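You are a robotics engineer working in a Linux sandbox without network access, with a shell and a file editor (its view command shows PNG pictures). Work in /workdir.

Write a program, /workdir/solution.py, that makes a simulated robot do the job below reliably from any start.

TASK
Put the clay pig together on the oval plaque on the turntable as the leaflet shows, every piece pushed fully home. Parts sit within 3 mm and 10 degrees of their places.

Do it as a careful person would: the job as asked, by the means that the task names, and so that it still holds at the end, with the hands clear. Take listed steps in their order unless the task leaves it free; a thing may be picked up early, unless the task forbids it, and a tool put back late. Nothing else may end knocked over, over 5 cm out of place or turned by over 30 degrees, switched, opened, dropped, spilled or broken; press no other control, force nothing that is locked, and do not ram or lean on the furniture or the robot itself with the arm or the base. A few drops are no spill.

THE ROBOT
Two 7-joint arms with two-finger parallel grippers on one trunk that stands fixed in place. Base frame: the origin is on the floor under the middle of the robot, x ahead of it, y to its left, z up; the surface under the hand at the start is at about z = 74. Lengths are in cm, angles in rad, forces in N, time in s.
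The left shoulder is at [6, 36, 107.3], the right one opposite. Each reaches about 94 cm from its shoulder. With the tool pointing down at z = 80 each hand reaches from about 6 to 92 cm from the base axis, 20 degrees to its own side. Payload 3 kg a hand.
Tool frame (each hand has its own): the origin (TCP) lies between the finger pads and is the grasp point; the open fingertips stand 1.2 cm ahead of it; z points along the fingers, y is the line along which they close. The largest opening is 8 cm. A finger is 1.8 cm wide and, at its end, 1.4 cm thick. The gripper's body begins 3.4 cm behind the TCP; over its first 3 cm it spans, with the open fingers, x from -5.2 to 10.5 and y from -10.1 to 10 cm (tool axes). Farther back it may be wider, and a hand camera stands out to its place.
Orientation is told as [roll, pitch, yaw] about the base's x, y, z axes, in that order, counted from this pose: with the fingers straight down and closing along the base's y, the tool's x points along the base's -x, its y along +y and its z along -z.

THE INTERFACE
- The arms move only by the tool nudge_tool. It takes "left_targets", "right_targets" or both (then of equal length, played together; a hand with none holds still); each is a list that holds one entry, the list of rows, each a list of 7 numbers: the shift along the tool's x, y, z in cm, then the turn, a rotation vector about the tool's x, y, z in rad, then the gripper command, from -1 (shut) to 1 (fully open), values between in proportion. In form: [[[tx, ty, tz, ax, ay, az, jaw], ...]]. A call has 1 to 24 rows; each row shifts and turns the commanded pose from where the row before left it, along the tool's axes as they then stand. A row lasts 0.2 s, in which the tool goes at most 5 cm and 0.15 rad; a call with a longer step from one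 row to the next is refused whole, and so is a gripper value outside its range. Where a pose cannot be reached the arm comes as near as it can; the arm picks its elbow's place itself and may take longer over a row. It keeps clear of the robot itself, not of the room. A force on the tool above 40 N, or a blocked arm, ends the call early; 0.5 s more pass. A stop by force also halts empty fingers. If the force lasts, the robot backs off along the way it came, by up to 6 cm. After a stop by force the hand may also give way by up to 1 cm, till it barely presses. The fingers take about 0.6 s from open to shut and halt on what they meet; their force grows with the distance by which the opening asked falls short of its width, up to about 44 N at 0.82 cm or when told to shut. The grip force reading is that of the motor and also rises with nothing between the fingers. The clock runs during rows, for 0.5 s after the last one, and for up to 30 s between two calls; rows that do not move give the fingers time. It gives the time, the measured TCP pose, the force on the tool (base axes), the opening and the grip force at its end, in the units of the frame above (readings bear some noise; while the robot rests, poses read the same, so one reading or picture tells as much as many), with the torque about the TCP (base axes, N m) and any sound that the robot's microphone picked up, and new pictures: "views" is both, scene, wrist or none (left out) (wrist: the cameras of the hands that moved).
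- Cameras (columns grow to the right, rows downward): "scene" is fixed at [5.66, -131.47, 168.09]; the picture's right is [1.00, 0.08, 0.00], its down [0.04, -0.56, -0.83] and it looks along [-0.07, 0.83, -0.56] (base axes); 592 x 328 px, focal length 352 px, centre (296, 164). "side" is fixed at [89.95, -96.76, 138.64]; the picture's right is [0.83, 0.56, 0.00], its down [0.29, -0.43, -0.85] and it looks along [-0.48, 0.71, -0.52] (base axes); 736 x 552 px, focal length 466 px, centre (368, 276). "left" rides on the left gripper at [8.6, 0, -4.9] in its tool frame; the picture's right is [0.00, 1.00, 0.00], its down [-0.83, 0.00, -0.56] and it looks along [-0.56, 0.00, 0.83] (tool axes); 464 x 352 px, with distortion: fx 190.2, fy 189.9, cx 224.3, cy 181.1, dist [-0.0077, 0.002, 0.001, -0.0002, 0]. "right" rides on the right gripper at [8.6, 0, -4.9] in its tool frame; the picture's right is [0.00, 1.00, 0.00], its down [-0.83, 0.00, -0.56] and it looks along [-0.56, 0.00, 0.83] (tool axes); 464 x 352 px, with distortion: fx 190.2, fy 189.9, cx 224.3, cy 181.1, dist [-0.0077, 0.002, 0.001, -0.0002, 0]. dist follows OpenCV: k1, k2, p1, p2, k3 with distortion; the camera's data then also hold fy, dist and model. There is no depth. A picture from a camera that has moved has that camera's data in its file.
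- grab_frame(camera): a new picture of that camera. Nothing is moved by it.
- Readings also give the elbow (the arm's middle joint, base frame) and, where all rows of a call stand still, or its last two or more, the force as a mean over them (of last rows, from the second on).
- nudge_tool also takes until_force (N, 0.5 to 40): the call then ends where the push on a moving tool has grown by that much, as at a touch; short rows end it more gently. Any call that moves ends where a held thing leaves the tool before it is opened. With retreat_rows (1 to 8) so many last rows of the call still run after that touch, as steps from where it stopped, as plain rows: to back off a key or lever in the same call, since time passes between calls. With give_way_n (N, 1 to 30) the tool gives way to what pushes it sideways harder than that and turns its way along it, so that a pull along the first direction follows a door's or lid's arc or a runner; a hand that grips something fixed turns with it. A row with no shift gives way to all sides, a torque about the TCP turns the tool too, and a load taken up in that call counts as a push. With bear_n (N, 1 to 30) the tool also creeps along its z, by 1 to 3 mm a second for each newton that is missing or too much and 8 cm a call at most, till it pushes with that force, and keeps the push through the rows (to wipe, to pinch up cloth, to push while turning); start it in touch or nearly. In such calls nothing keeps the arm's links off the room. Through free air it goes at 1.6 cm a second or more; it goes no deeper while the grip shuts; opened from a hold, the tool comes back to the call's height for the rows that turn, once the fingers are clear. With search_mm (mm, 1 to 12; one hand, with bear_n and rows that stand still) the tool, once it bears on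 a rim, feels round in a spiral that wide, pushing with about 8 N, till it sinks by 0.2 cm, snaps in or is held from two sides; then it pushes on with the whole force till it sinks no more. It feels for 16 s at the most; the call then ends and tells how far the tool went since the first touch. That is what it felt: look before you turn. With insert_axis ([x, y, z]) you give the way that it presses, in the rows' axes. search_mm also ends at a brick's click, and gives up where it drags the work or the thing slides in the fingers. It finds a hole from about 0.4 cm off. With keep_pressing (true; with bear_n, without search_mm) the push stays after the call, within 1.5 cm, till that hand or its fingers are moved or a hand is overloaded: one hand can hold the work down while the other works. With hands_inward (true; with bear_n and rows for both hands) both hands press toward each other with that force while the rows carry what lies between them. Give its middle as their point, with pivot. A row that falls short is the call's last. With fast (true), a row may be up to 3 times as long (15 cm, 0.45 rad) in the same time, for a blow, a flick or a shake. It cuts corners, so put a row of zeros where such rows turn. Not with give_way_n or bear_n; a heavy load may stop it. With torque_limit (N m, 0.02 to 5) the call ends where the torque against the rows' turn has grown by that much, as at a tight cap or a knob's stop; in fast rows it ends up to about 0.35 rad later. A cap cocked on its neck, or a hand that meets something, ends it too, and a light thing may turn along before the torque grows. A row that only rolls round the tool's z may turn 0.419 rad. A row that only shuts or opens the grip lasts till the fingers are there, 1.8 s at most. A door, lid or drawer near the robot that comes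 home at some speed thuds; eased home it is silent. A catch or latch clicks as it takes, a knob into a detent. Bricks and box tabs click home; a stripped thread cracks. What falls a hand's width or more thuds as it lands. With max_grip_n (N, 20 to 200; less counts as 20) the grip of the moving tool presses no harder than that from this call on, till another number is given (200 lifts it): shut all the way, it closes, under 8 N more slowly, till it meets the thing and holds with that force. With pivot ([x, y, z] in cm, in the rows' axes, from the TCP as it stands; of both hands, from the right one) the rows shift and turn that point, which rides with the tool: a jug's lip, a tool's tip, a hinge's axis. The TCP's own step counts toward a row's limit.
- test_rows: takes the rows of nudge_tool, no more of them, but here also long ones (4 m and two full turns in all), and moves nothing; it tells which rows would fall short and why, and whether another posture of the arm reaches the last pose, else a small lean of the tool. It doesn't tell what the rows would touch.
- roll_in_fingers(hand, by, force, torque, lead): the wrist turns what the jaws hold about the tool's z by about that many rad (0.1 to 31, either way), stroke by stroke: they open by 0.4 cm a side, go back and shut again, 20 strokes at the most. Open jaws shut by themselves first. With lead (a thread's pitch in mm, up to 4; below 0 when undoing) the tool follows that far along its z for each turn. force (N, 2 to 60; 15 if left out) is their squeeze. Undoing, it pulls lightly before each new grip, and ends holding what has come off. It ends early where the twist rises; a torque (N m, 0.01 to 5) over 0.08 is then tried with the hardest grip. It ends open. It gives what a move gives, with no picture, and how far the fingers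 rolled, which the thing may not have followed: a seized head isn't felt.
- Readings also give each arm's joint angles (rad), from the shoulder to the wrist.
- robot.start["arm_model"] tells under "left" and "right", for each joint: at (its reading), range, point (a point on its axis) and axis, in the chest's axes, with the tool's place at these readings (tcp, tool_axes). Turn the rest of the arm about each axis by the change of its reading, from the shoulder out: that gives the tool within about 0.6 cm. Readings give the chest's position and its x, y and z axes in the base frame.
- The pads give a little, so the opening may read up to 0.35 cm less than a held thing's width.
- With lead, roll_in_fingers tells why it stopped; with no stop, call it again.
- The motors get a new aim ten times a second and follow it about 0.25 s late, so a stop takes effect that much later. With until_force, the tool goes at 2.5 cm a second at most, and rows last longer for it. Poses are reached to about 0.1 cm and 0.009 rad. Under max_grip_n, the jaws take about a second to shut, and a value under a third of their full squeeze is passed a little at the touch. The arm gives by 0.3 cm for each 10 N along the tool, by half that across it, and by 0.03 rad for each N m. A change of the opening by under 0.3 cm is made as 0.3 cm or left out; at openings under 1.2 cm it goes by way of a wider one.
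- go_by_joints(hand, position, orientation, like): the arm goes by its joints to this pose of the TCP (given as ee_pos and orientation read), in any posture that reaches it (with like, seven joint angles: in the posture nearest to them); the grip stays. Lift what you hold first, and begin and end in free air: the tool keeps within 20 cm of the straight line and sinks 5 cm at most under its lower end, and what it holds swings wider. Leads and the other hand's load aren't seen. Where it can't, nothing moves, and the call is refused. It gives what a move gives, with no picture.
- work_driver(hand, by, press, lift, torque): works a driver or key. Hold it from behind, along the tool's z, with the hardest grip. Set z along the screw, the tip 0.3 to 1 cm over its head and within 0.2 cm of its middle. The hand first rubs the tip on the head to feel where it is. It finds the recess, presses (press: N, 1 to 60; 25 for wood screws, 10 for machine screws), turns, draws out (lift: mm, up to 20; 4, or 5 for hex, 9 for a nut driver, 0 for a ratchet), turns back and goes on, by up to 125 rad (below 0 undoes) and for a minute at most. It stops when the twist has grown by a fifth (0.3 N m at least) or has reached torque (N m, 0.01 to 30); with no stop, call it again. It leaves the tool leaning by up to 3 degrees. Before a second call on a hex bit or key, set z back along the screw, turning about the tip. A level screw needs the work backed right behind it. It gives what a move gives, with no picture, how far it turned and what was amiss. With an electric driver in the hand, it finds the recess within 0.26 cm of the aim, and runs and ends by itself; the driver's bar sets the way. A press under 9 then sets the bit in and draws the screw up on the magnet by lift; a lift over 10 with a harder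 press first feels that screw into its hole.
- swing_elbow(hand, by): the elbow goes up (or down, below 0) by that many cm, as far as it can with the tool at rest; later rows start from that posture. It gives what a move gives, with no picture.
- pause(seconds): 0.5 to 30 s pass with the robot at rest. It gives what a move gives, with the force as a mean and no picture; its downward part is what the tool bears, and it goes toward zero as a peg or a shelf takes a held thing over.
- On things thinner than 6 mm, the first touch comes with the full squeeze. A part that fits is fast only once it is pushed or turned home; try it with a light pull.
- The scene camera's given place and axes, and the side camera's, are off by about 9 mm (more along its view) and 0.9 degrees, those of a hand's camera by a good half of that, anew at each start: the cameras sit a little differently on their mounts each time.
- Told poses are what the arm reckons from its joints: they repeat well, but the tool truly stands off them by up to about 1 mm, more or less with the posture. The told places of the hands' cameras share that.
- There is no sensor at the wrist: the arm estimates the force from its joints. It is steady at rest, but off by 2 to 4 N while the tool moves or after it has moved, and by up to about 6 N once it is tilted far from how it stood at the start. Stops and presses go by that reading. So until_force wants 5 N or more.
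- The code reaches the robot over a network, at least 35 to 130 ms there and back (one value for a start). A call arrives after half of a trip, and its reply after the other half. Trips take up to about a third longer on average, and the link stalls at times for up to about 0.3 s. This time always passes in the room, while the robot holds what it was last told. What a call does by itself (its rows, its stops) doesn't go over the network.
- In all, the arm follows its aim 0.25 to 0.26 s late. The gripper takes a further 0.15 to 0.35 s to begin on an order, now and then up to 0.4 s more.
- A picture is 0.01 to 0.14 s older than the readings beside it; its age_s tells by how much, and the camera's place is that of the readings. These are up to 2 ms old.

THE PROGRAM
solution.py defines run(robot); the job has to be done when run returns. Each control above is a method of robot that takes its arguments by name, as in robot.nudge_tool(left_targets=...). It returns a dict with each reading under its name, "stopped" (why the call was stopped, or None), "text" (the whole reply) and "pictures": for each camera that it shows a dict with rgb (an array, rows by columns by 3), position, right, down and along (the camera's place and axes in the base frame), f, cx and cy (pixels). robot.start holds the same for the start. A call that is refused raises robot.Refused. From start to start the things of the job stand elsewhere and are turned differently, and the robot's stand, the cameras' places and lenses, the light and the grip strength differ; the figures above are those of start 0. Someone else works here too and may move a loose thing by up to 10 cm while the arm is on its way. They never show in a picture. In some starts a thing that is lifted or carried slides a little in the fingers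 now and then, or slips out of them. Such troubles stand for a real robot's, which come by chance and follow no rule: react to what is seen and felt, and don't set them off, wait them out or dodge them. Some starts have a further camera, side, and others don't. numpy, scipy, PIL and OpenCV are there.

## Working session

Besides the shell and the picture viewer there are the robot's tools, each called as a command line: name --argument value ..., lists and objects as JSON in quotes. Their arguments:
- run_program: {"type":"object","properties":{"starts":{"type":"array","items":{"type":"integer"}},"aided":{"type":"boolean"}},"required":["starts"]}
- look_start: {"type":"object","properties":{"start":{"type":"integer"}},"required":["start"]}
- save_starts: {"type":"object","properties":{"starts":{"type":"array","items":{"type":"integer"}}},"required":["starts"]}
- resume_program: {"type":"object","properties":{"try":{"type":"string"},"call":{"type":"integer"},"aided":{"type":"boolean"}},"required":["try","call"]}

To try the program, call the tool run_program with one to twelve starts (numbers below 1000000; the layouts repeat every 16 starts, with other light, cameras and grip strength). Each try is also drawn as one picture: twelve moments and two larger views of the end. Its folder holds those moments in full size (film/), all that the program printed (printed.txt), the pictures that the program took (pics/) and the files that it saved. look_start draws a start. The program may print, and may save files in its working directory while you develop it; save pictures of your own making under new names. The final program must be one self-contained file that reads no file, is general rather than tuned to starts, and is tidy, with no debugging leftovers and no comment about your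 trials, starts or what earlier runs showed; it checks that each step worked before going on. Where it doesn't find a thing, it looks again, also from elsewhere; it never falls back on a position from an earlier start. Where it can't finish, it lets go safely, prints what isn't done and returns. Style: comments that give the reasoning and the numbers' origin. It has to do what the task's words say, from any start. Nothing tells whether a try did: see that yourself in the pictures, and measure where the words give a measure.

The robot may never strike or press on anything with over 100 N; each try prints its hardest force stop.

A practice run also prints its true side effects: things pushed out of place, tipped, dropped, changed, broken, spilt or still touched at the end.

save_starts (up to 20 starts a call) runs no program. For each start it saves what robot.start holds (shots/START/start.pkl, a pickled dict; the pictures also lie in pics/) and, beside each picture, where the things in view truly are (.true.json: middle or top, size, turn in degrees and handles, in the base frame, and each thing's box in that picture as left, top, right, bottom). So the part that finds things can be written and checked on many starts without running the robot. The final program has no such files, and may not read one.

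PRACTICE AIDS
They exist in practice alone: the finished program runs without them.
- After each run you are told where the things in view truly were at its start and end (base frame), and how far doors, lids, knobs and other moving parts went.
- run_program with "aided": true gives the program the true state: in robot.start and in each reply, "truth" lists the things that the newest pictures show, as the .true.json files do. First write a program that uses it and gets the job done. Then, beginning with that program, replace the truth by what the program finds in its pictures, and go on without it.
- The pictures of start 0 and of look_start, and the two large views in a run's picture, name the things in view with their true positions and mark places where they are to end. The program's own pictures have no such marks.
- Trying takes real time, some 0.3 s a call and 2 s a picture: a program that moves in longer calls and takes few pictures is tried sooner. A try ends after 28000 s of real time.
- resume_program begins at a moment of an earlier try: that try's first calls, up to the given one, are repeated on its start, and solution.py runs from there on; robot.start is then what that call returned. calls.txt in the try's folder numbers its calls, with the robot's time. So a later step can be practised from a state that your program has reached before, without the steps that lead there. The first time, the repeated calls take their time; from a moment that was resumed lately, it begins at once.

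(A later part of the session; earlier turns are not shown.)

View /workdir/v/a.png

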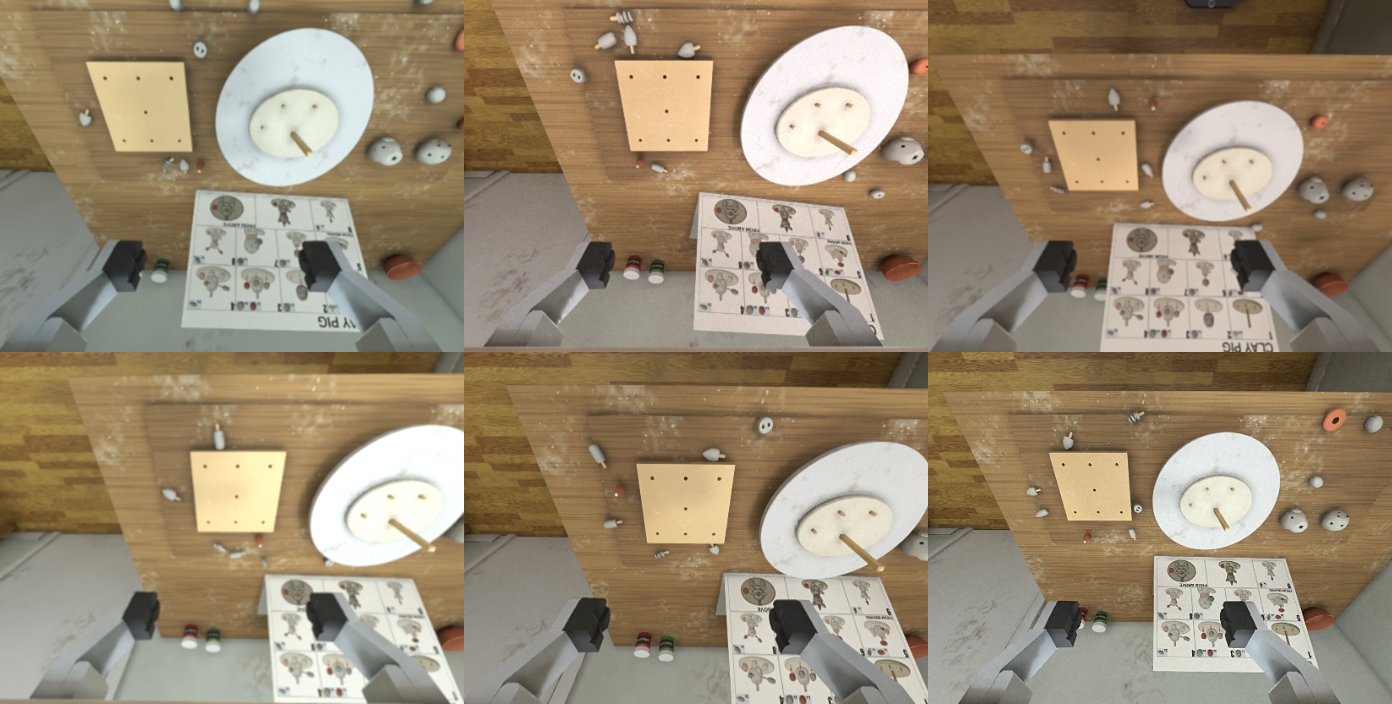

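```bash
cd /workdir; mkdir -p dev; cat > dev/base.py <<'E'
import numpy as np, cv2, pickle, time, os
from scipy.spatial.transform import Rotation as Rot
R0=np.diag([-1.,1.,-1.])
def rpy2R(o): return Rot.from_euler('xyz',o).as_matrix()@R0
def R2rpy(R): return Rot.from_matrix(R@R0.T).as_euler('xyz')
def Rv(v): return Rot.from_rotvec(v).as_matrix()
def Rz(a): return Rv([0,0,a])
def Ry(a): return Rv([0,a,0])
def Rx(a): return Rv([a,0,0])
D=np.pi/180
class Bot:
    def __init__(s,robot):
        s.r=robot; s.last=robot.start; s.jaw={h:max(-1,min(1,robot.start[h+'_finger_gap']/4-1)) for h in('left','right')}; s.log=[]
    def pose(s,h): return np.array(s.last[h+'_ee_pos'],float), rpy2R(s.last[h+'_orientation'])
    def rows(s,h,p,R,jaw=None,step=4.5,turn=0.14,start=None):
        p0,Ra=start or s.pose(h)
        if jaw is None: jaw=s.jaw[h]
        rv=Rot.from_matrix(Ra.T@R).as_rotvec()
        n=int(max(1,np.ceil(np.linalg.norm(p-p0)/step),np.ceil(np.linalg.norm(rv)/turn)))
        out=[]
        for i in range(n):
            Ri=Ra@Rv(rv*i/n)
            out.append([*map(float,Ri.T@(p-p0)/n),*map(float,rv/n),float(jaw)])
        return out
    def call(s,h,rows,**kw):
        s.last=s.r.nudge_tool(**{h+'_targets':[rows]},**kw); s.jaw[h]=rows[-1][6]
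        if s.last['stopped']: print('STOPPED',s.last['stopped'])
        return s.last
    def move(s,h,p,R,jaw=None,step=4.5,**kw):
        p=np.array(p,float)
        rows=s.rows(h,p,R,jaw,step)
        while len(rows)>24:
            s.call(h,rows[:24]); rows=s.rows(h,p,R,jaw,step)
        r=s.call(h,rows,**kw)
        q,Q=s.pose(h)
        print(h,'move',np.round(p,2),'err',np.round(q-p,2),np.round(Rot.from_matrix(Q@R.T).as_rotvec(),3),'F',r[h+'_force'],'t',r['t'])
        return r
    def shot(s,h,tag=''):
        r=s.r.grab_frame(camera=h)
        pic=r['pictures'][h]
        s.log.append(dict(tag=tag,hand=h,pic=pic,read={k:v for k,v in s.last.items() if k not in('pictures','text')},truth=r.get('truth')))
        return pic
    def save(s): pickle.dump(s.log,open('log.pkl','wb'))
CAM=np.array([8.6,0,-4.9]); ALONG=np.array([-0.5634,0,0.8262])
def look(target,dist,R):
    return np.array(target,float)-R@(CAM+ALONG*dist)
E
cat > dev/e1.py <<'E'
def run(robot):
    print(os.getcwd(), os.listdir('.'), os.path.exists('/workdir/dev'), os.cpu_count())
    b=Bot(robot)
    b.move('left',[45,45,112],R0)
    R=Ry(-20*D)@R0
    for y,x,z in [(0,97,92),(10,97,92),(-10,97,92),(10,92,84),(0,92,84),(-10,92,84)]:
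        p=look([x,y,z],21,R)
        r=b.move('right',p,R)
        b.shot('right','leaf')
    print(r['text'])
    b.move('right',[62,0,100],R0); b.shot('right','plaque')
    b.move('right',[60,0,93],R0); b.shot('right','plaque')
    b.move('right',[70,-34,100],R0);
    b.move('right',[72,-36,82],R0); b.shot('right','ears')
    b.move('right',[52,-26,86],R0); b.shot('right','hat')
    b.move('left',[68,28,86],R0); b.shot('left','body')
    b.save()
E
cat dev/base.py dev/e1.py > solution.py
```

```text
(no output)
```

run_program --starts '[0]' --aided true

```text
start 0: the program ran to its end; ended at 23 s after 24 calls; force stops 0; side effects: none; picture: runs/003_start0/film.png
truly, at the start (base frame, cm): clay arm middle [47.9, -26.5, 76.0], turned -102.0 degrees; clay arm middle [75.4, -32.4, 75.7], turned 146.0 degrees; curly clay tail middle [80.6, -3.2, 75.6], turned -109.0 degrees; clay pig body middle [72.1, 23.0, 77.6], turned -90.0 degrees; clay collar middle [73.7, 15.0, 75.4], turned 116.0 degrees; clay snout middle [51.2, -22.8, 76.2], turned 179.0 degrees; pointed clay hat middle [52.6, -29.5, 76.9], turned -30.0 degrees; clay ear middle [76.0, -39.6, 75.5], turned 124.0 degrees; clay ear middle [75.7, -36.0, 75.5], turned 17.0 degrees; clay pig head middle [72.1, 34.0, 77.2], turned -90.0 degrees; clay trotter middle [56.5, 40.8, 75.9], turned 61.0 degrees; clay trotter middle [79.7, 8.4, 75.9], turned -107.0 degrees; clay apple middle [79.7, 37.9, 76.1], turned 115.0 degrees; oval clay plaque middle [65.1, 0.0, 85.9], turned -90.0 degrees; figure turntable plate middle [65.1, 0.0, 80.3], turned to 0.0 degrees (shut 0.0, open 360.0); dowel block middle [64.1, -28.0, 75.8], turned -90.0 degrees
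truly, at the end (base frame, cm): clay arm middle [47.9, -26.5, 76.0], turned -102.0 degrees; clay arm middle [75.4, -32.4, 75.7], turned 146.0 degrees; curly clay tail middle [80.6, -3.2, 75.6], turned -109.0 degrees; clay pig body middle [72.1, 23.0, 77.6], turned -90.0 degrees; clay collar middle [73.7, 15.0, 75.4], turned 116.0 degrees; clay snout middle [51.2, -22.8, 76.2], turned 179.0 degrees; pointed clay hat middle [52.6, -29.5, 76.9], turned -30.0 degrees; clay ear middle [76.0, -39.6, 75.5], turned 124.0 degrees; clay ear middle [75.7, -36.0, 75.5], turned 17.0 degrees; clay pig head middle [72.1, 34.0, 77.2], turned -90.0 degrees; clay trotter middle [56.5, 40.8, 75.9], turned 61.0 degrees; clay trotter middle [79.7, 8.4, 75.9], turned -107.0 degrees; clay apple middle [79.7, 37.9, 76.1], turned 115.0 degrees; dowel block middle [64.1, -28.0, 75.8], turned -90.0 degrees; oval clay plaque middle [65.1, 0.0, 85.9], turned -90.0 degrees; figure turntable plate middle [65.1, 0.0, 80.3], turned to 0.0 degrees (shut 0.0, open 360.0)
truly, parts that move: figure turntable plate turns from 0 (shut) to 360 (open) degrees: 0 at the start, 0 to 0 on the way, 0 at the end
/workdir/runs/003_start0 ['.link', 'solution.py', 'printed.txt', 'pics'] True 2
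left move [ 45.  45. 112.] err [-0.1  -0.04  0.  ] [-0.005 -0.001 -0.002] F [-0.2, 0.1, -0.6] t 1.4
right move [ 89.71   0.   102.59] err [-6.27 -2.55  1.57] [-0.002  0.056 -0.001] F [-1.3, 1.0, -0.9] t 4.1
right move [ 89.71  10.   102.59] err [ -6.29 -12.4    1.57] [-0.002  0.056 -0.003] F [-1.1, 0.4, -0.4] t 4.9
right move [ 89.71 -10.   102.59] err [-5.11  5.76  1.24] [0.    0.044 0.   ] F [-0.5, -0.5, 0.5] t 5.9
right move [84.71 10.   94.59] err [ -0.31 -13.37   8.62] [0.002 0.042 0.001] F [-0.2, 0.3, -0.6] t 6.8
right move [84.71  0.   94.59] err [ 0.01  0.02 -0.05] [ 0.002  0.    -0.001] F [-0.9, 0.8, -1.2] t 8.2
right move [ 84.71 -10.    94.59] err [0.   0.01 0.03] [-0.005 -0.004  0.   ] F [0.0, 0.0, -0.2] t 10.3
t: 10.3
left_ee_pos: [45.03, 44.94, 112.01]
left_orientation: [0.0, 0.0, 0.0]
left_force: [-1.7, 2.2, 0.2]
left_moment: [-0.26, -0.05, 0.19]
left_finger_gap: 8.01
left_gripper_force: 0.1
left_joint angles: [-0.07, -0.492, -0.136, 2.433, -0.068, 1.197, -0.166]
left_elbow: [-1.79, 36.6, 139.01]
right_ee_pos: [84.71, -9.99, 94.62]
right_orientation: [-0.005, -0.353, 0.002]
right_force: [0.0, 0.0, -0.2]
right_moment: [0.17, -0.16, 0.11]
right_finger_gap: 8.01
right_gripper_force: 0.0
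right_joint angles: [0.414, 0.895, -0.12, 1.134, -0.044, 0.787, 0.379]
right_elbow: [33.71, -24.9, 120.71]
right joints allow a turn about the tool's z of: [1.92, -4.363]
chest position: [0.01, 0.01, 107.3]
chest axes: [[1.0, 0.0, 0.0], [0.0, 1.0, 0.0], [0.0, 0.0, 1.0]]
right move [ 62.   0. 100.] err [ 0.04 -0.04  0.04] [-0.    -0.002 -0.001] F [-0.9, -0.2, -0.4] t 12.1
right move [60.  0. 93.] err [-0.04  0.01  0.01] [ 0.002  0.002 -0.   ] F [0.4, 1.6, 1.7] t 13.9
right move [ 70. -34. 100.] err [ 0.19 -0.03  0.01] [0.003 0.003 0.002] F [-1.1, 0.8, 0.0] t 16.4
right move [ 72. -36.  82.] err [-0.02 -0.08  0.07] [ 0.002  0.002 -0.   ] F [-0.7, 0.8, -0.4] t 18.0
right move [ 52. -26.  86.] err [-0.06 -0.04 -0.17] [ 0.    -0.003  0.   ] F [-1.3, 0.9, 0.4] t 19.8
left move [68. 28. 86.] err [-0.09  0.14  0.08] [0. 0. 0.] F [-1.0, 1.8, 0.7] t 23.0
```

```bash
cd /workdir; ls runs/003_start0 runs/003_start0/pics; cat runs/003_start0/calls.txt | head -8; python3 - <<'E'
import pickle,cv2,numpy as np
L=pickle.load(open('runs/003_start0/log.pkl','rb'))
ims=[l['pic']['rgb'][::-1,::-1,::-1] for l in L]
cv2.imwrite('v/a.png',np.vstack([np.hstack(ims[:3]),np.hstack(ims[3:6])]))
print(L[6]['truth'])
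E
```

```text
runs/003_start0:
calls.txt
film
film.png
log.pkl
pics
printed.txt
solution.py

runs/003_start0/pics:
000_left.json
000_left.png
000_right.json
000_right.png
000_scene.json
000_scene.png
000_side.json
000_side.png
003_right.json
003_right.png
005_right.json
005_right.png
008_right.json
008_right.png
010_right.json
010_right.png
012_right.json
012_right.png
014_right.json
014_right.png
017_right.json
017_right.png
019_right.json
019_right.png
023_right.json
023_right.png
025_right.json
025_right.png
028_left.json
028_left.png
1 1.4 s nudge_tool
2 4.1 s nudge_tool
3 4.2 s grab_frame
4 4.9 s nudge_tool
5 5.0 s grab_frame
6 5.9 s nudge_tool
7 6.0 s grab_frame
8 6.8 s nudge_tool
[{'name': 'clay arm', 'centre': [47.9, -26.5, 76.0], 'size': [1.6, 1.6, 4.1], 'yaw': -102.0, 'tilt': 0, 'foot_top_z': [74.0, 78.1]}, {'name': 'clay arm', 'centre': [75.4, -32.4, 75.7], 'size': [1.6, 1.6, 4.1], 'yaw': 146.0, 'tilt': 89, 'foot_top_z': [74.9, 76.5]}, {'name': 'curly clay tail', 'centre': [80.6, -3.2, 75.6], 'size': [1.4, 1.4, 3.5], 'yaw': -109.0, 'tilt': 90, 'foot_top_z': [74.9, 76.3]}, {'name': 'clay pig body', 'centre': [72.1, 23.0, 77.6], 'size': [5.5, 5.4, 5.5], 'yaw': -90.0, 'tilt': 0, 'foot_top_z': [74.9, 80.4]}, {'name': 'clay collar', 'centre': [73.7, 15.0, 75.4], 'size': [4.0, 4.0, 1.1], 'yaw': 116.0, 'tilt': 0, 'foot_top_z': [74.9, 76.0]}, {'name': 'clay snout', 'centre': [51.2, -22.8, 76.2], 'size': [2.2, 2.2, 2.7], 'yaw': 179.0, 'tilt': 180, 'foot_top_z': [74.9, 77.6]}, {'name': 'pointed clay hat', 'centre': [52.6, -29.5, 76.9], 'size': [1.8, 1.8, 4.1], 'yaw': -30.0, 'tilt': 0, 'foot_top_z': [74.9, 79.0]}, {'name': 'clay ear', 'centre': [76.0, -39.6, 75.5], 'size': [2.1, 1.2, 3.9], 'yaw': 124.0, 'tilt': 90, 'foot_top_z': [74.9, 76.1]}, {'name': 'clay ear', 'centre':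 [75.7, -36.0, 75.5], 'size': [2.1, 1.2, 3.9], 'yaw': 17.0, 'tilt': 90, 'foot_top_z': [74.9, 76.1]}, {'name': 'clay pig head', 'centre': [72.1, 34.0, 77.2], 'size': [5.3, 5.2, 4.6], 'yaw': -90.0, 'tilt': 0, 'foot_top_z': [74.9, 79.5]}, {'name': 'clay trotter', 'centre': [56.5, 40.8, 75.9], 'size': [2.3, 3.1, 2.1], 'yaw': 61.0, 'tilt': 0, 'foot_top_z': [74.9, 77.0]}, {'name': 'clay trotter', 'centre': [79.7, 8.4, 75.9], 'size': [2.3, 3.1, 2.1], 'yaw': -107.0, 'tilt': 0, 'foot_top_z': [74.9, 77.0]}, {'name': 'clay apple', 'centre': [79.7, 37.9, 76.1], 'size': [2.6, 2.6, 2.4], 'yaw': 115.0, 'tilt': 0, 'foot_top_z': [74.9, 77.3]}, {'name': 'oval clay plaque', 'centre': [65.1, 0.0, 85.9], 'size': [15.9, 12.4, 10.0], 'yaw': -90.0, 'tilt': 0, 'foot_top_z': [80.9, 90.9]}, {'name': 'figure turntable plate', 'centre': [65.1, 0.0, 80.3], 'handles': [[79.0, 0.0, 80.3]], 'moves': 'turns', 'axis': [0.0, 0.0, 1.0], 'pivot': [65.1, 0.0, 74.9], 'now': 0.0, 'shut_open': [0.0, 360.0]}, {'name': 'figure turntable', 'centre': [65.1, 0.0, 77.1], 'size': [17.9, 17.9, 4.4], 'yaw': -90.0, 'tilt': 0, 'foot_top_z': [74.9, 79.3]}]
```

View /workdir/v/a.png

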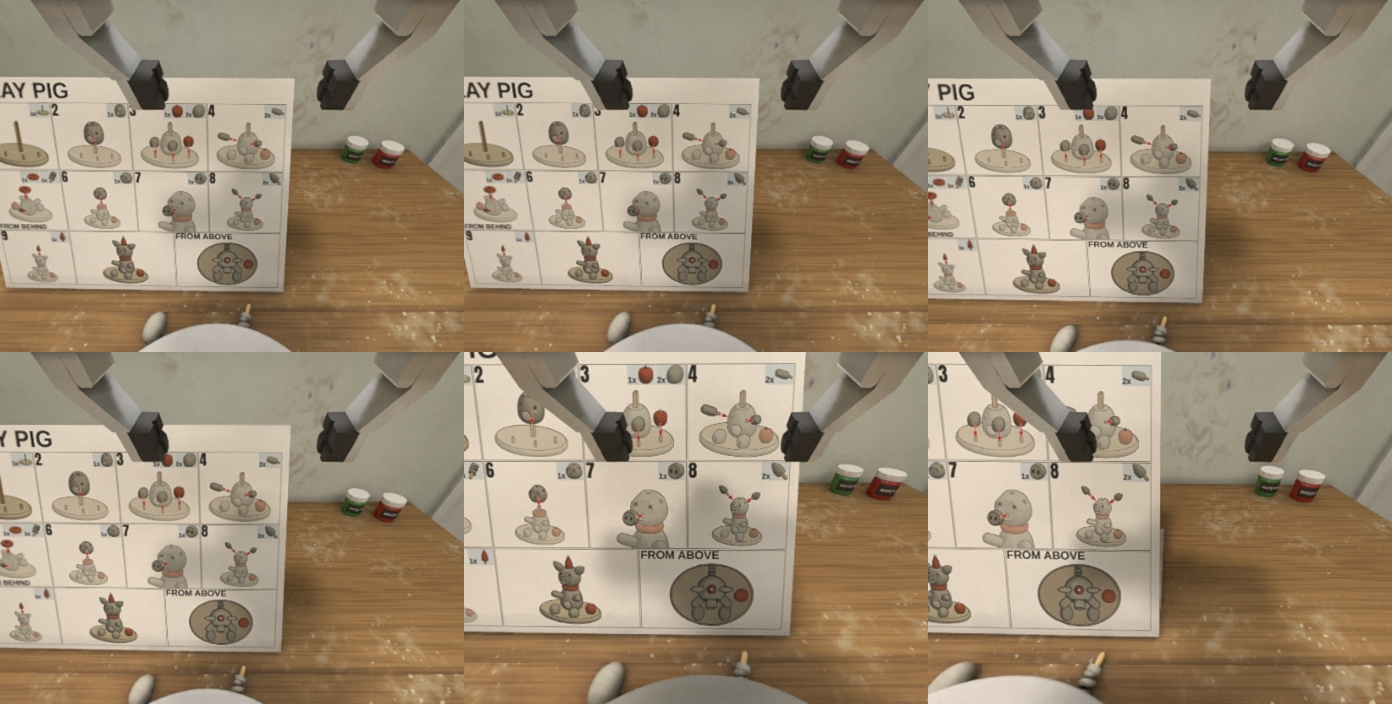

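```bash
cd /workdir; python3 - <<'E'
import pickle,cv2,numpy as np
L=pickle.load(open('runs/003_start0/log.pkl','rb'))
ims=[cv2.resize(l['pic']['rgb'][:,:,::-1],None,fx=1.6,fy=1.6,interpolation=cv2.INTER_CUBIC) for l in L[7:]]
cv2.imwrite('v/a.png',np.vstack([np.hstack(ims[:2]),np.hstack(ims[2:4])]))
E
```

```text
(no output)
```

View /workdir/v/a.png

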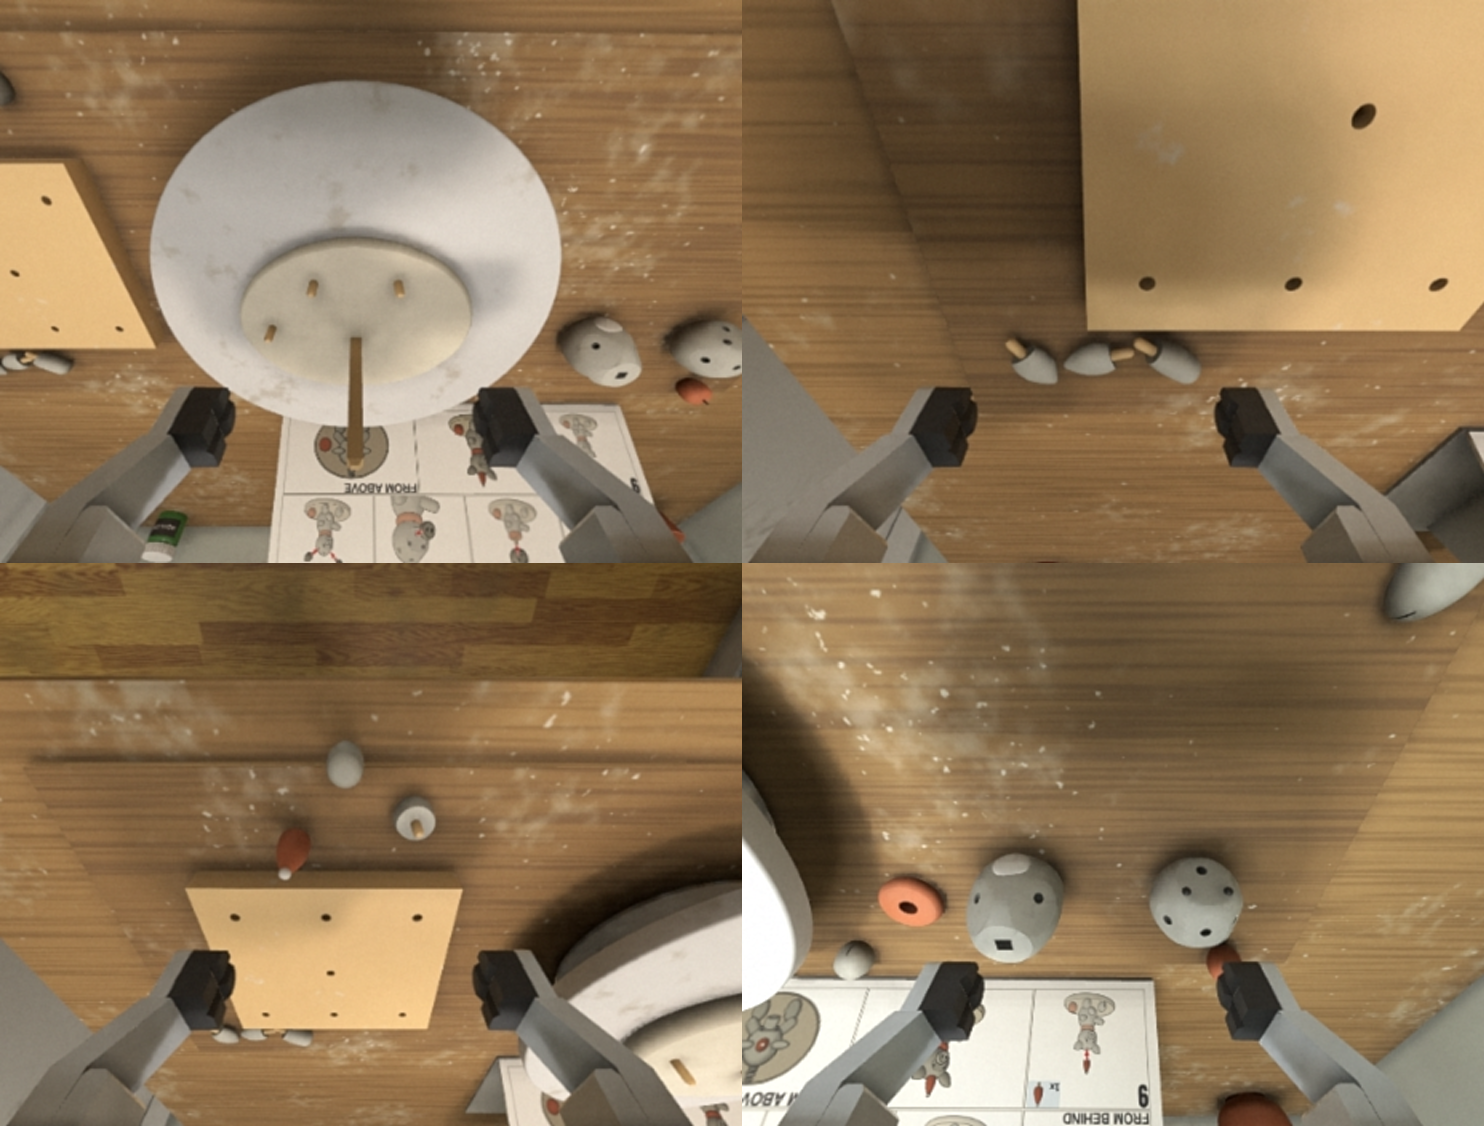

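```bash
cd /workdir; cat > dev/geo.py <<'E'
import numpy as np,cv2,pickle
def K(p): return np.array([[p['f'],0,p['cx']],[0,p.get('fy',p['f']),p['cy']],[0,0,1.]])
def Rc(p): return np.array([p['right'],p['down'],p['along']],float).T
def ray(p,uv):
    n=cv2.undistortPoints(np.array(uv,float).reshape(-1,1,2),K(p),np.array(p.get('dist',np.zeros(5)),float)).reshape(-1,2)
    d=np.c_[n,np.ones(len(n))]@Rc(p).T
    return d/np.linalg.norm(d,axis=1,keepdims=True)
def tri(obs):
    A=np.zeros((3,3));b=np.zeros(3)
    for p,uv in obs:
        d=ray(p,uv)[0];M=np.eye(3)-np.outer(d,d);A+=M;b+=M@np.array(p['position'])
    return np.linalg.solve(A,b)
def onz(p,uv,z):
    d=ray(p,uv)[0];o=np.array(p['position']);return o+d*(z-o[2])/d[2]
E
python3 - <<'E'
import sys;sys.path.insert(0,'dev')
from geo import *
L=pickle.load(open('runs/003_start0/log.pkl','rb'))
S=pickle.load(open('shots/0/start.pkl','rb'))['pictures']
f=lambda x,y:(463-x,351-y)
print('top right',tri([(L[0]['pic'],f(295,79)),(S['side'],(330+1335/3.5,170+330/3.5))]))
print('bottom right',tri([(L[0]['pic'],f(284,291)),(S['side'],(330+872/3.5,170+632/3.5))]))
print('top left',tri([(S['left'],(240,334)),(S['side'],(330+1361/3.5,170+70/3.5))]))
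E
```

```text
top right [ 99.41370879  -9.56623919 100.26826612]
bottom right [84.32703454 -9.34024597 74.42028431]
top left [ 99.64487473  33.08578626 100.09023675]
```

```bash
cd /workdir; cat > dev/e2.py <<'E'
def run(robot):
    b=Bot(robot)
    b.move('right',[45,-45,112],R0)
    b.move('left',[60,20,108],R0)
    def pt(y,s): return np.array([74.3,y,74.4])+s*np.array([0.504,0,0.864])
    for s,pitch,d,ys in [(20,-26,12.5,[27,17,7,-3]),(11.5,-20,12.5,[-3,7,17,27]),(3.5,-8,13,[27,13,-1])]:
        R=Ry(pitch*D)@R0
        for y in ys:
            b.move('left',look(pt(y,s+2),d,R),R)
            b.shot('left','leaf')
    b.save()
E
cat dev/base.py dev/e2.py > solution.py
```

```text
(no output)
```

run_program --starts '[11]' --aided true

```text
start 11: the program ran to its end; ended at 20 s after 24 calls; force stops 0; side effects: none; picture: runs/004_start11/film.png
truly, at the start (base frame, cm): clay arm middle [44.5, -37.7, 75.7], turned -79.0 degrees; clay arm middle [59.0, -42.6, 75.7], turned 124.0 degrees; curly clay tail middle [63.5, -22.7, 75.6], turned 3.0 degrees; clay pig body middle [62.1, 23.0, 77.6], turned -90.0 degrees; clay collar middle [70.3, 27.7, 75.4], turned -63.0 degrees; clay snout middle [68.1, -13.2, 76.2], turned -16.0 degrees; pointed clay hat middle [42.0, -16.9, 76.9], turned -157.0 degrees; clay ear middle [71.2, -8.0, 75.5], turned -77.0 degrees; clay ear middle [64.0, -17.3, 75.5], turned 152.0 degrees; clay pig head middle [62.1, 34.0, 77.2], turned -90.0 degrees; clay trotter middle [48.5, 17.8, 75.9], turned 94.0 degrees; clay trotter middle [68.3, 40.3, 75.9], turned 147.0 degrees; clay apple middle [41.8, 18.8, 76.1], turned -101.0 degrees; oval clay plaque middle [55.1, 0.0, 85.9], turned -90.0 degrees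; figure turntable plate middle [55.1, 0.0, 80.3], turned to 0.0 degrees (shut 0.0, open 360.0); dowel block middle [54.1, -28.0, 75.8], turned -90.0 degrees
truly, at the end (base frame, cm): clay arm middle [44.5, -37.7, 75.7], turned -79.0 degrees; clay arm middle [59.0, -42.6, 75.7], turned 124.0 degrees; curly clay tail middle [63.5, -22.7, 75.6], turned 3.0 degrees; clay pig body middle [62.1, 23.0, 77.6], turned -90.0 degrees; clay collar middle [70.3, 27.7, 75.4], turned -63.0 degrees; clay snout middle [68.1, -13.2, 76.2], turned -16.0 degrees; pointed clay hat middle [42.0, -16.9, 76.9], turned -157.0 degrees; clay ear middle [71.2, -8.0, 75.5], turned -77.0 degrees; clay ear middle [64.0, -17.3, 75.5], turned 152.0 degrees; clay pig head middle [62.1, 34.0, 77.2], turned -90.0 degrees; clay apple middle [41.8, 18.8, 76.1], turned -101.0 degrees; clay pig leaflet middle [85.6, 7.0, 87.3], turned -92.0 degrees; oval clay plaque middle [55.1, 0.0, 85.9], turned -90.0 degrees; figure turntable plate middle [55.1, 0.0, 80.3], turned to 0.0 degrees (shut 0.0, open 360.0); figure turntable middle [55.1, 0.0, 77.1], turned -90.0 degrees; figure ware board middle [55.1, 0.0, 74.4], turned -90.0 degrees
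truly, parts that move: figure turntable plate turns from 0 (shut) to 360 (open) degrees: 0 at the start, 0 to 0 on the way, 0 at the end
right move [ 45. -45. 112.] err [0.04 0.02 0.02] [0. 0. 0.] F [0.3, -1.5, -0.4] t 2.7
left move [ 60.  20. 108.] err [-0.01  0.03  0.02] [0.002 0.005 0.002] F [-0.2, 0.6, 1.5] t 4.0
left move [84.41 27.   98.97] err [-0.02 -0.11  0.01] [0.002 0.004 0.003] F [0.5, -0.1, -0.3] t 5.9
left move [84.41 17.   98.97] err [0.03 0.05 0.06] [ 0.002 -0.009 -0.004] F [1.1, 0.4, -0.1] t 7.3
left move [84.41  7.   98.97] err [-0.04  0.09  0.02] [-0.     0.004  0.002] F [0.5, 0.1, -0.2] t 8.6
left move [84.41 -3.   98.97] err [ 0.   -0.11  0.1 ] [-0.005  0.004 -0.   ] F [0.3, 0.2, -0.3] t 10.1
left move [80.71 -3.   91.7 ] err [ 0.01  0.01 -0.06] [-0.005 -0.012  0.   ] F [0.2, 0.3, -0.6] t 11.2
left move [80.71  7.   91.7 ] err [0.06 0.04 0.1 ] [0.002 0.003 0.001] F [0.6, 0.8, 0.3] t 12.7
left move [80.71 17.   91.7 ] err [ 0.01  0.05 -0.07] [0.002 0.005 0.001] F [0.5, 1.5, -2.2] t 14.2
left move [80.71 27.   91.7 ] err [ 0.06 -0.06  0.11] [ 0.     0.002 -0.004] F [0.8, 1.4, -1.1] t 15.7
left move [77.52 27.   85.11] err [-0.02 -0.04  0.02] [-0.002 -0.006  0.003] F [0.4, 1.1, -0.1] t 16.8
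left move [77.52 13.   85.11] err [ 0.03  0.04 -0.16] [ 0.     0.006 -0.002] F [0.9, 1.8, 0.2] t 18.4
left move [77.52 -1.   85.11] err [0.01 0.05 0.11] [ 0.003 -0.003  0.002] F [0.4, 0.0, 0.1] t 19.9
```

```bash
cd /workdir; python3 - <<'E'
import pickle,cv2,numpy as np
L=pickle.load(open('runs/004_start11/log.pkl','rb'))
ims=[cv2.resize(l['pic']['rgb'][::-1,::-1,::-1][100:330,90:390],None,fx=2.0,fy=2.0,interpolation=cv2.INTER_CUBIC) for l in L]
o=[0,2,3,7,6,4,8,9,10]
ims=[ims[i] for i in o]
cv2.imwrite('v/a.png',np.vstack([np.hstack(ims[:3]),np.hstack(ims[3:6]),np.hstack(ims[6:9])]))
E
```

```text
(no output)
```

View /workdir/v/a.png

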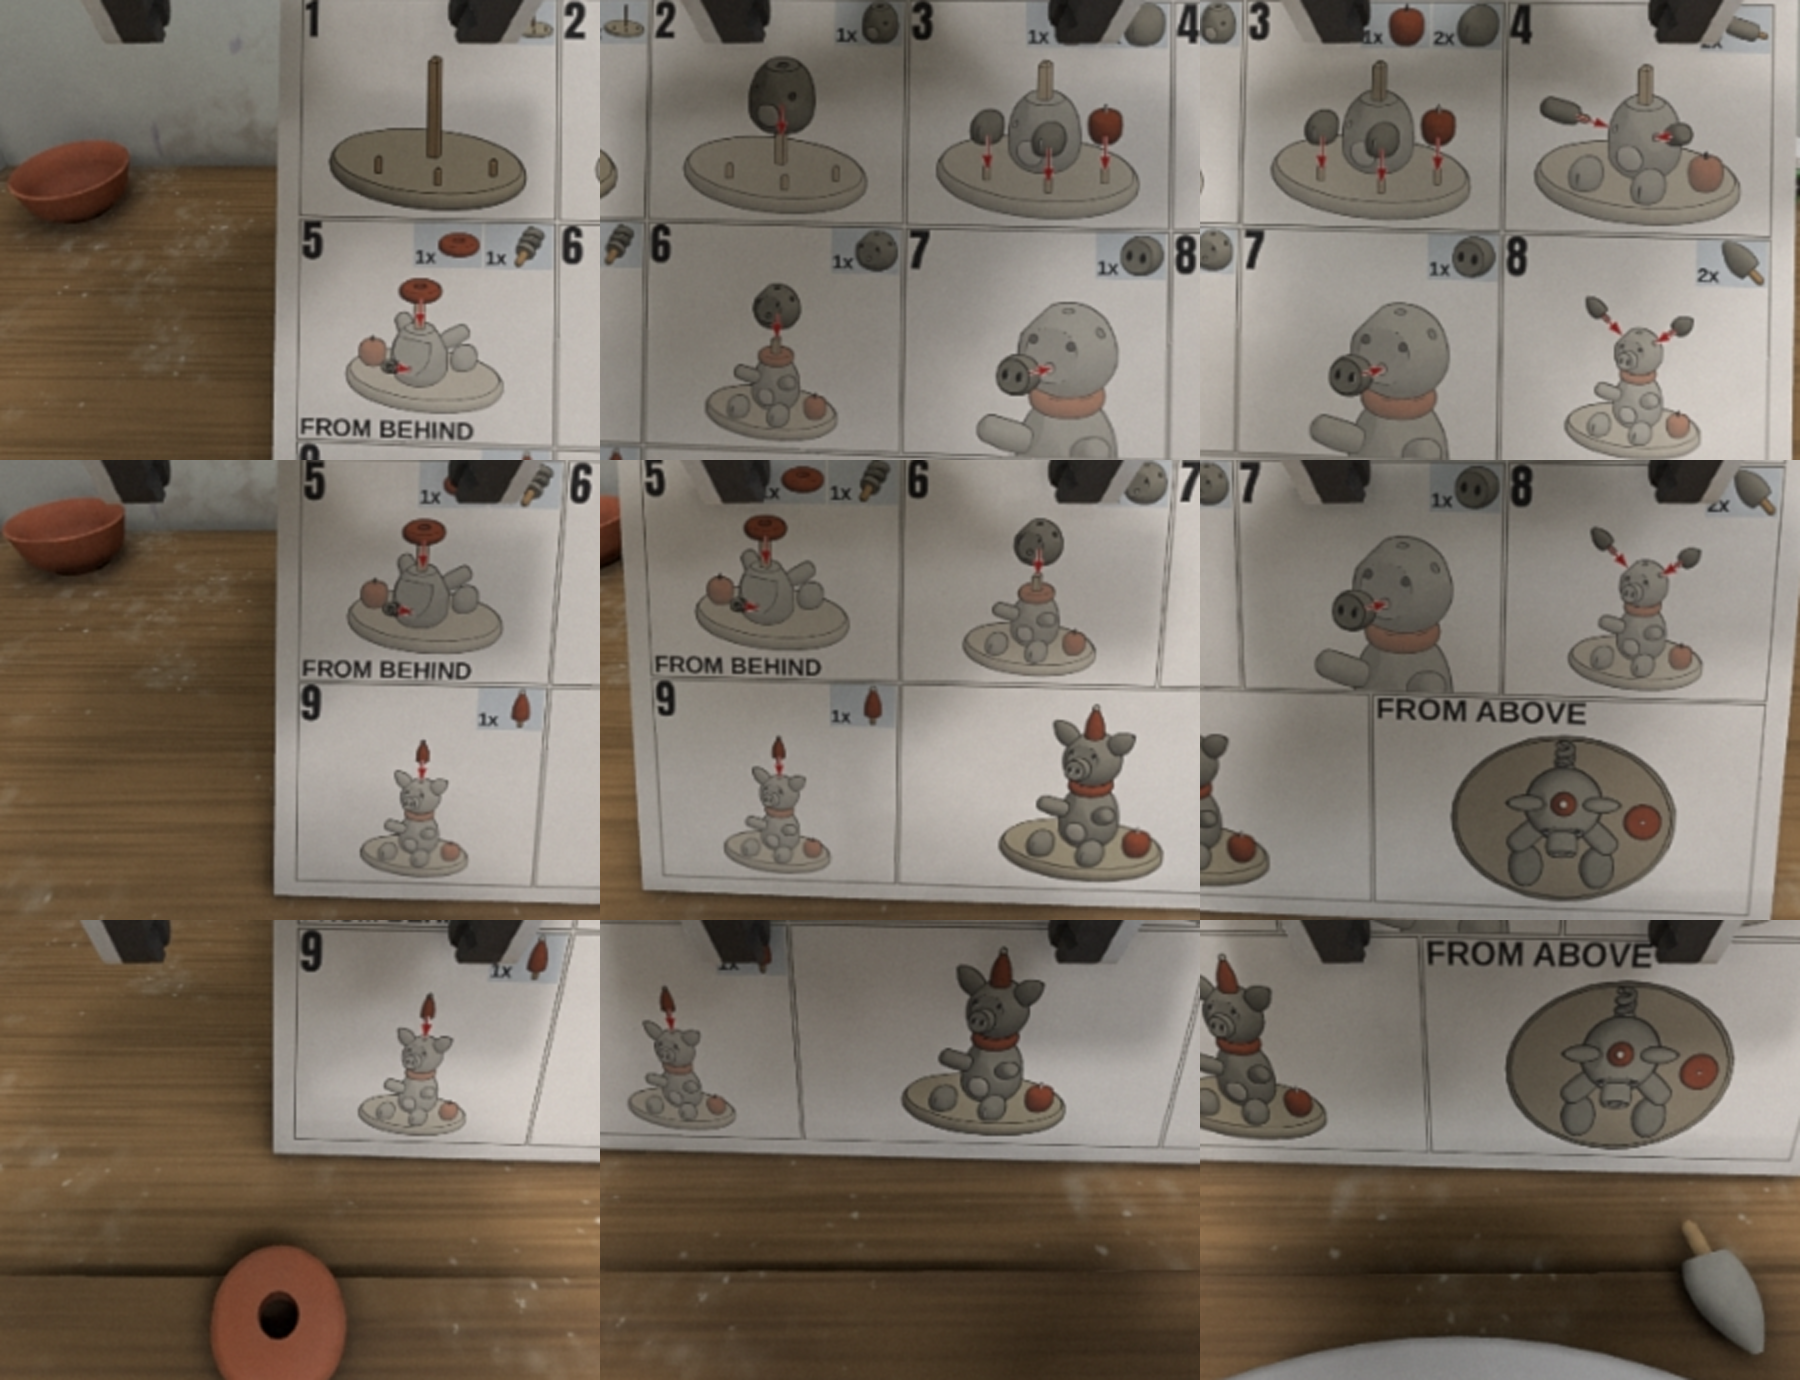

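```bash
cd /workdir; cat >> dev/base.py <<'E'
def camR(az,el): return Rz(az*D)@Ry(-(55.7-el)*D)@R0
def goto(b,h,p,R,like=None):
    kw={} if like is None else dict(like=list(like))
    b.last=b.r.go_by_joints(hand=h,position=[float(x) for x in p],orientation=[float(x) for x in R2rpy(R)],**kw)
    print('goto',h,np.round(b.pose(h)[0]-p,2),b.last[h+'_joint angles'],b.last['t'])
E
cat > dev/e3.py <<'E'
def run(robot):
    b=Bot(robot)
    blk=np.array([64.1,-28,76.7])
    for az,el,d in [(0,56,22),(-50,56,20),(-100,60,20),(-40,85,20),(10,85,18),(50,75,20),(90,56,22),(40,40,22),(0,35,22)]:
        R=camR(az,el); b.move('right',look(blk,d,R),R); b.shot('right','cal')
    b.move('right',[50,-55,105],R0)
    b.move('left',[55,0,110],R0)
    for az,el,d in [(-20,56,26),(-70,56,22),(-120,56,24),(-90,35,24),(-60,75,24),(-45,40,24)]:
        R=camR(az,el); b.move('left',look(blk,d,R),R); b.shot('left','cal')
    b.move('left',[50,25,110],R0)
    R=camR(-90,0); P=np.array([50,-10,110.])
    b.move('left',look(P+[0,0,6],25,R),R)
    for a in [-90,-60,-30,0,30,60,90,120,150,180]:
        b.move('right',P,Rz(a*D)@R0); b.shot('left','grip')
    b.move('right',P,Rz(180*D)@R0,jaw=-1); b.call('right',[[0]*6+[-1]]*3); b.shot('left','grip');b.shot('right','shut')
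    b.move('right',P,Rz(90*D)@R0); b.shot('left','grip')
    b.move('right',P,Rz(0*D)@R0); b.shot('left','grip')
    b.move('left',look(P+[0,0,3],17,R),R); b.shot('left','grip')
    b.move('right',P,Rz(90*D)@R0); b.shot('left','grip')
    b.save()
E
cat dev/base.py dev/e3.py > solution.py
```

```text
(no output)
```

run_program --starts '[0]'

```text
start 0: the program ran to its end; ended at 67 s after 66 calls; force stops 2, the hardest at 48 N; side effects: none; picture: runs/005_start0/film.png
truly, at the start (base frame, cm): clay arm middle [47.9, -26.5, 76.0], turned -102.0 degrees; clay arm middle [75.4, -32.4, 75.7], turned 146.0 degrees; curly clay tail middle [80.6, -3.2, 75.6], turned -109.0 degrees; clay pig body middle [72.1, 23.0, 77.6], turned -90.0 degrees; clay collar middle [73.7, 15.0, 75.4], turned 116.0 degrees; clay snout middle [51.2, -22.8, 76.2], turned 179.0 degrees; pointed clay hat middle [52.6, -29.5, 76.9], turned -30.0 degrees; clay ear middle [76.0, -39.6, 75.5], turned 124.0 degrees; clay ear middle [75.7, -36.0, 75.5], turned 17.0 degrees; clay pig head middle [72.1, 34.0, 77.2], turned -90.0 degrees; clay trotter middle [56.5, 40.8, 75.9], turned 61.0 degrees; clay trotter middle [79.7, 8.4, 75.9], turned -107.0 degrees; clay apple middle [79.7, 37.9, 76.1], turned 115.0 degrees; oval clay plaque middle [65.1, 0.0, 85.9], turned -90.0 degrees; figure turntable plate middle [65.1, 0.0, 80.3], turned to 0.0 degrees (shut 0.0, open 360.0); dowel block middle [64.1, -28.0, 75.8], turned -90.0 degrees
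truly, at the end (base frame, cm): clay arm middle [47.9, -26.5, 76.0], turned -102.0 degrees; clay arm middle [75.4, -32.4, 75.7], turned 146.0 degrees; curly clay tail middle [80.6, -3.2, 75.6], turned -109.0 degrees; clay pig body middle [72.1, 23.0, 77.6], turned -90.0 degrees; clay snout middle [51.2, -22.8, 76.2], turned 179.0 degrees; pointed clay hat middle [52.6, -29.5, 76.9], turned -30.0 degrees; clay ear middle [76.0, -39.6, 75.5], turned 124.0 degrees; clay ear middle [75.7, -36.0, 75.5], turned 17.0 degrees; clay pig head middle [72.1, 34.0, 77.2], turned -90.0 degrees; clay trotter middle [56.5, 40.8, 75.9], turned 61.0 degrees; clay trotter middle [79.7, 8.4, 75.9], turned -107.0 degrees; clay apple middle [79.7, 37.9, 76.1], turned 115.0 degrees; oval clay plaque middle [65.1, 0.0, 85.9], turned -90.0 degrees; figure turntable plate middle [65.1, 0.0, 80.3], turned to 0.0 degrees (shut 0.0, open 360.0); figure turntable middle [65.1, 0.0, 77.1], turned -90.0 degrees; figure ware board middle [65.1, 0.0, 74.4], turned -90.0 degrees
truly, parts that move: figure turntable plate turns from 0 (shut) to 360 (open) degrees: 0 at the start, 0 to 0 on the way, 0 at the end
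2 -23.81  91.65] err [-7.43 -0.75  1.68] [-0.013  0.004  1.561] F [-2.0, 0.8, -1.5] t 27.0
left move [ 64.1  -18.12  88.93] err [ 0.   -0.07 -0.03] [ 0.    -0.007 -0.001] F [0.3, 1.7, 1.8] t 29.4
left move [ 64.24 -28.25  92.42] err [-0.15  6.44 -2.28] [-0.434 -0.114 -0.317] F [-1.5, 0.0, -1.5] t 30.8
left move [ 57.89 -21.79  89.74] err [0.01 0.1  0.04] [0.003 0.    0.001] F [-0.3, 1.2, 0.1] t 32.8
left move [ 50.  25. 110.] err [-0.1  -0.07 -0.06] [-0.005 -0.007 -0.002] F [0.0, 1.8, -1.4] t 35.9
left move [ 50.     6.11 120.35] err [ 0.14 -0.05 -0.12] [ 0.003  0.002 -0.001] F [1.7, 2.5, 0.1] t 39.1
right move [ 50. -10. 110.] err [0.01 0.06 0.06] [ 0.     0.005 -0.003] F [-1.2, 0.6, 0.8] t 42.1
right move [ 50. -10. 110.] err [ 0.01 -0.04  0.  ] [ 0.005 -0.002  0.005] F [-1.0, 0.7, 0.6] t 43.6
right move [ 50. -10. 110.] err [-0.07 -0.08 -0.02] [ 0.001 -0.003  0.007] F [-0.1, 0.9, 0.7] t 45.0
right move [ 50. -10. 110.] err [ 0.04  0.07 -0.01] [ 0.     0.005 -0.007] F [1.1, 0.6, 0.5] t 46.5
right move [ 50. -10. 110.] err [ 0.02  0.02 -0.04] [ 0.001 -0.005  0.003] F [0.7, 1.1, -0.5] t 47.9
right move [ 50. -10. 110.] err [-0.06  0.01  0.02] [-0.001  0.003 -0.   ] F [-0.5, 1.8, 1.0] t 49.4
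right move [ 50. -10. 110.] err [ 0.02 -0.04  0.05] [ 0.     0.002 -0.002] F [-0.7, 1.5, -0.1] t 50.8
right move [ 50. -10. 110.] err [ 0.04 -0.02  0.02] [-0.001  0.002  0.002] F [0.0, 0.0, -0.4] t 52.3
right move [ 50. -10. 110.] err [-0.06 -0.03 -0.08] [ 0.001 -0.006  0.002] F [-0.2, 0.6, 0.2] t 53.7
right move [ 50. -10. 110.] err [ 0.05 -0.01  0.03] [-0.005 -0.002 -0.006] F [-0.7, 1.7, 1.4] t 55.2
right move [ 50. -10. 110.] err [-0.01  0.07  0.01] [0.003 0.002 0.002] F [0.5, 1.3, 1.5] t 56.5
right move [ 50. -10. 110.] err [ 0.01 -0.1   0.  ] [ 0.     0.004 -0.004] F [-0.4, 1.1, 0.6] t 60.8
right move [ 50. -10. 110.] err [0.06 0.06 0.  ] [-0.007 -0.003 -0.005] F [-0.8, 0.5, 0.6] t 63.9
STOPPED stopped in row 2 (left hand): the force on the tool passed its limit at 40 N (the readings are from after the stop) (hand on the other arm); the commanded pose is now the measured one
left move [ 50.    -1.89 117.35] err [0.01 0.47 0.23] [ 0.007  0.005 -0.003] F [-0.2, 4.6, 2.4] t 65.2
STOPPED stopped in row 7 (right hand): the force on the tool passed its limit at 48 N (the readings are from after the stop) (hand on the other arm); the commanded pose is now the measured one
right move [ 50. -10. 110.] err [ 0.82 -0.13 -0.18] [-0.054  0.034 -0.983] F [7.1, 1.9, -1.6] t 67.2
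```

```bash
cd /workdir; head -20 runs/005_start0/printed.txt; python3 - <<'E'
import pickle,cv2,numpy as np
L=pickle.load(open('runs/005_start0/log.pkl','rb'))
G=[l for l in L if l['tag']=='grip']
ims=[cv2.resize(l['pic']['rgb'][::-1,::-1,::-1][40:300,110:370],None,fx=1.9,fy=1.9,interpolation=cv2.INTER_CUBIC) for l in G]
ims=[ims[i] for i in [0,2,3,6,9,12]]
cv2.imwrite('v/a.png',np.vstack([np.hstack(ims[:3]),np.hstack(ims[3:6])]))
E
```

```text
right move [ 60.37 -28.    90.  ] err [-0.06 -0.01  0.  ] [0.002 0.002 0.002] F [0.5, 1.0, 0.9] t 2.0
right move [ 62.42 -26.    88.34] err [ 0.09 -0.01  0.02] [ 0.    -0.004 -0.009] F [-1.0, 1.0, -1.2] t 4.0
right move [ 64.41 -26.24  88.49] err [-0.01  0.09 -0.04] [0.    0.002 0.005] F [-0.8, 0.7, 1.1] t 6.1
right move [ 66.68 -30.16  88.14] err [ 0.07 -0.04  0.06] [-0.006  0.001  0.005] F [-1.8, 2.0, 1.7] t 8.5
right move [ 67.58 -27.39  86.15] err [-0.04  0.08 -0.05] [ 0.006  0.003 -0.002] F [-1.9, 2.7, 0.8] t 10.6
right move [ 64.95 -26.99  88.55] err [-0.   -0.03 -0.02] [-0.006  0.     0.003] F [-0.7, 1.6, -0.4] t 12.4
right move [ 64.1  -31.73  90.  ] err [-0.02  0.02 -0.02] [ 0.004 -0.005  0.005] F [0.2, 1.3, 0.6] t 14.3
right move [ 58.55 -32.66  88.45] err [-0.02  0.04  0.05] [ 0.001  0.003 -0.009] F [-1.2, 0.1, -0.1] t 16.6
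right move [ 55.86 -28.    87.78] err [ 0.04  0.02 -0.04] [-0.005 -0.002  0.003] F [-0.2, 0.6, -0.3] t 18.4
right move [ 50. -55. 105.] err [-0.07 -0.1  -0.1 ] [ 0.004 -0.003 -0.002] F [-1.2, 1.7, -0.6] t 20.8
left move [ 55.   0. 110.] err [-0.03 -0.07  0.05] [ 0.004  0.002 -0.   ] F [-1.3, 1.6, -1.3] t 22.7
left move [ 58.5  -25.96  93.31] err [-0.17  0.97  0.59] [-0.004 -0.002  0.011] F [-0.5, 0.6, -1.6] t 25.1
left move [ 62.83 -24.5   90.  ] err [-4.   -0.18  3.36] [-0.008 -0.002  0.759] F [-2.4, 0.8, -0.9] t 26.1
left move [ 66.52 -23.81  91.65] err [-7.43 -0.75  1.68] [-0.013  0.004  1.561] F [-2.0, 0.8, -1.5] t 27.0
left move [ 64.1  -18.12  88.93] err [ 0.   -0.07 -0.03] [ 0.    -0.007 -0.001] F [0.3, 1.7, 1.8] t 29.4
left move [ 64.24 -28.25  92.42] err [-0.15  6.44 -2.28] [-0.434 -0.114 -0.317] F [-1.5, 0.0, -1.5] t 30.8
left move [ 57.89 -21.79  89.74] err [0.01 0.1  0.04] [0.003 0.    0.001] F [-0.3, 1.2, 0.1] t 32.8
left move [ 50.  25. 110.] err [-0.1  -0.07 -0.06] [-0.005 -0.007 -0.002] F [0.0, 1.8, -1.4] t 35.9
left move [ 50.     6.11 120.35] err [ 0.14 -0.05 -0.12] [ 0.003  0.002 -0.001] F [1.7, 2.5, 0.1] t 39.1
right move [ 50. -10. 110.] err [0.01 0.06 0.06] [ 0.     0.005 -0.003] F [-1.2, 0.6, 0.8] t 42.1
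```

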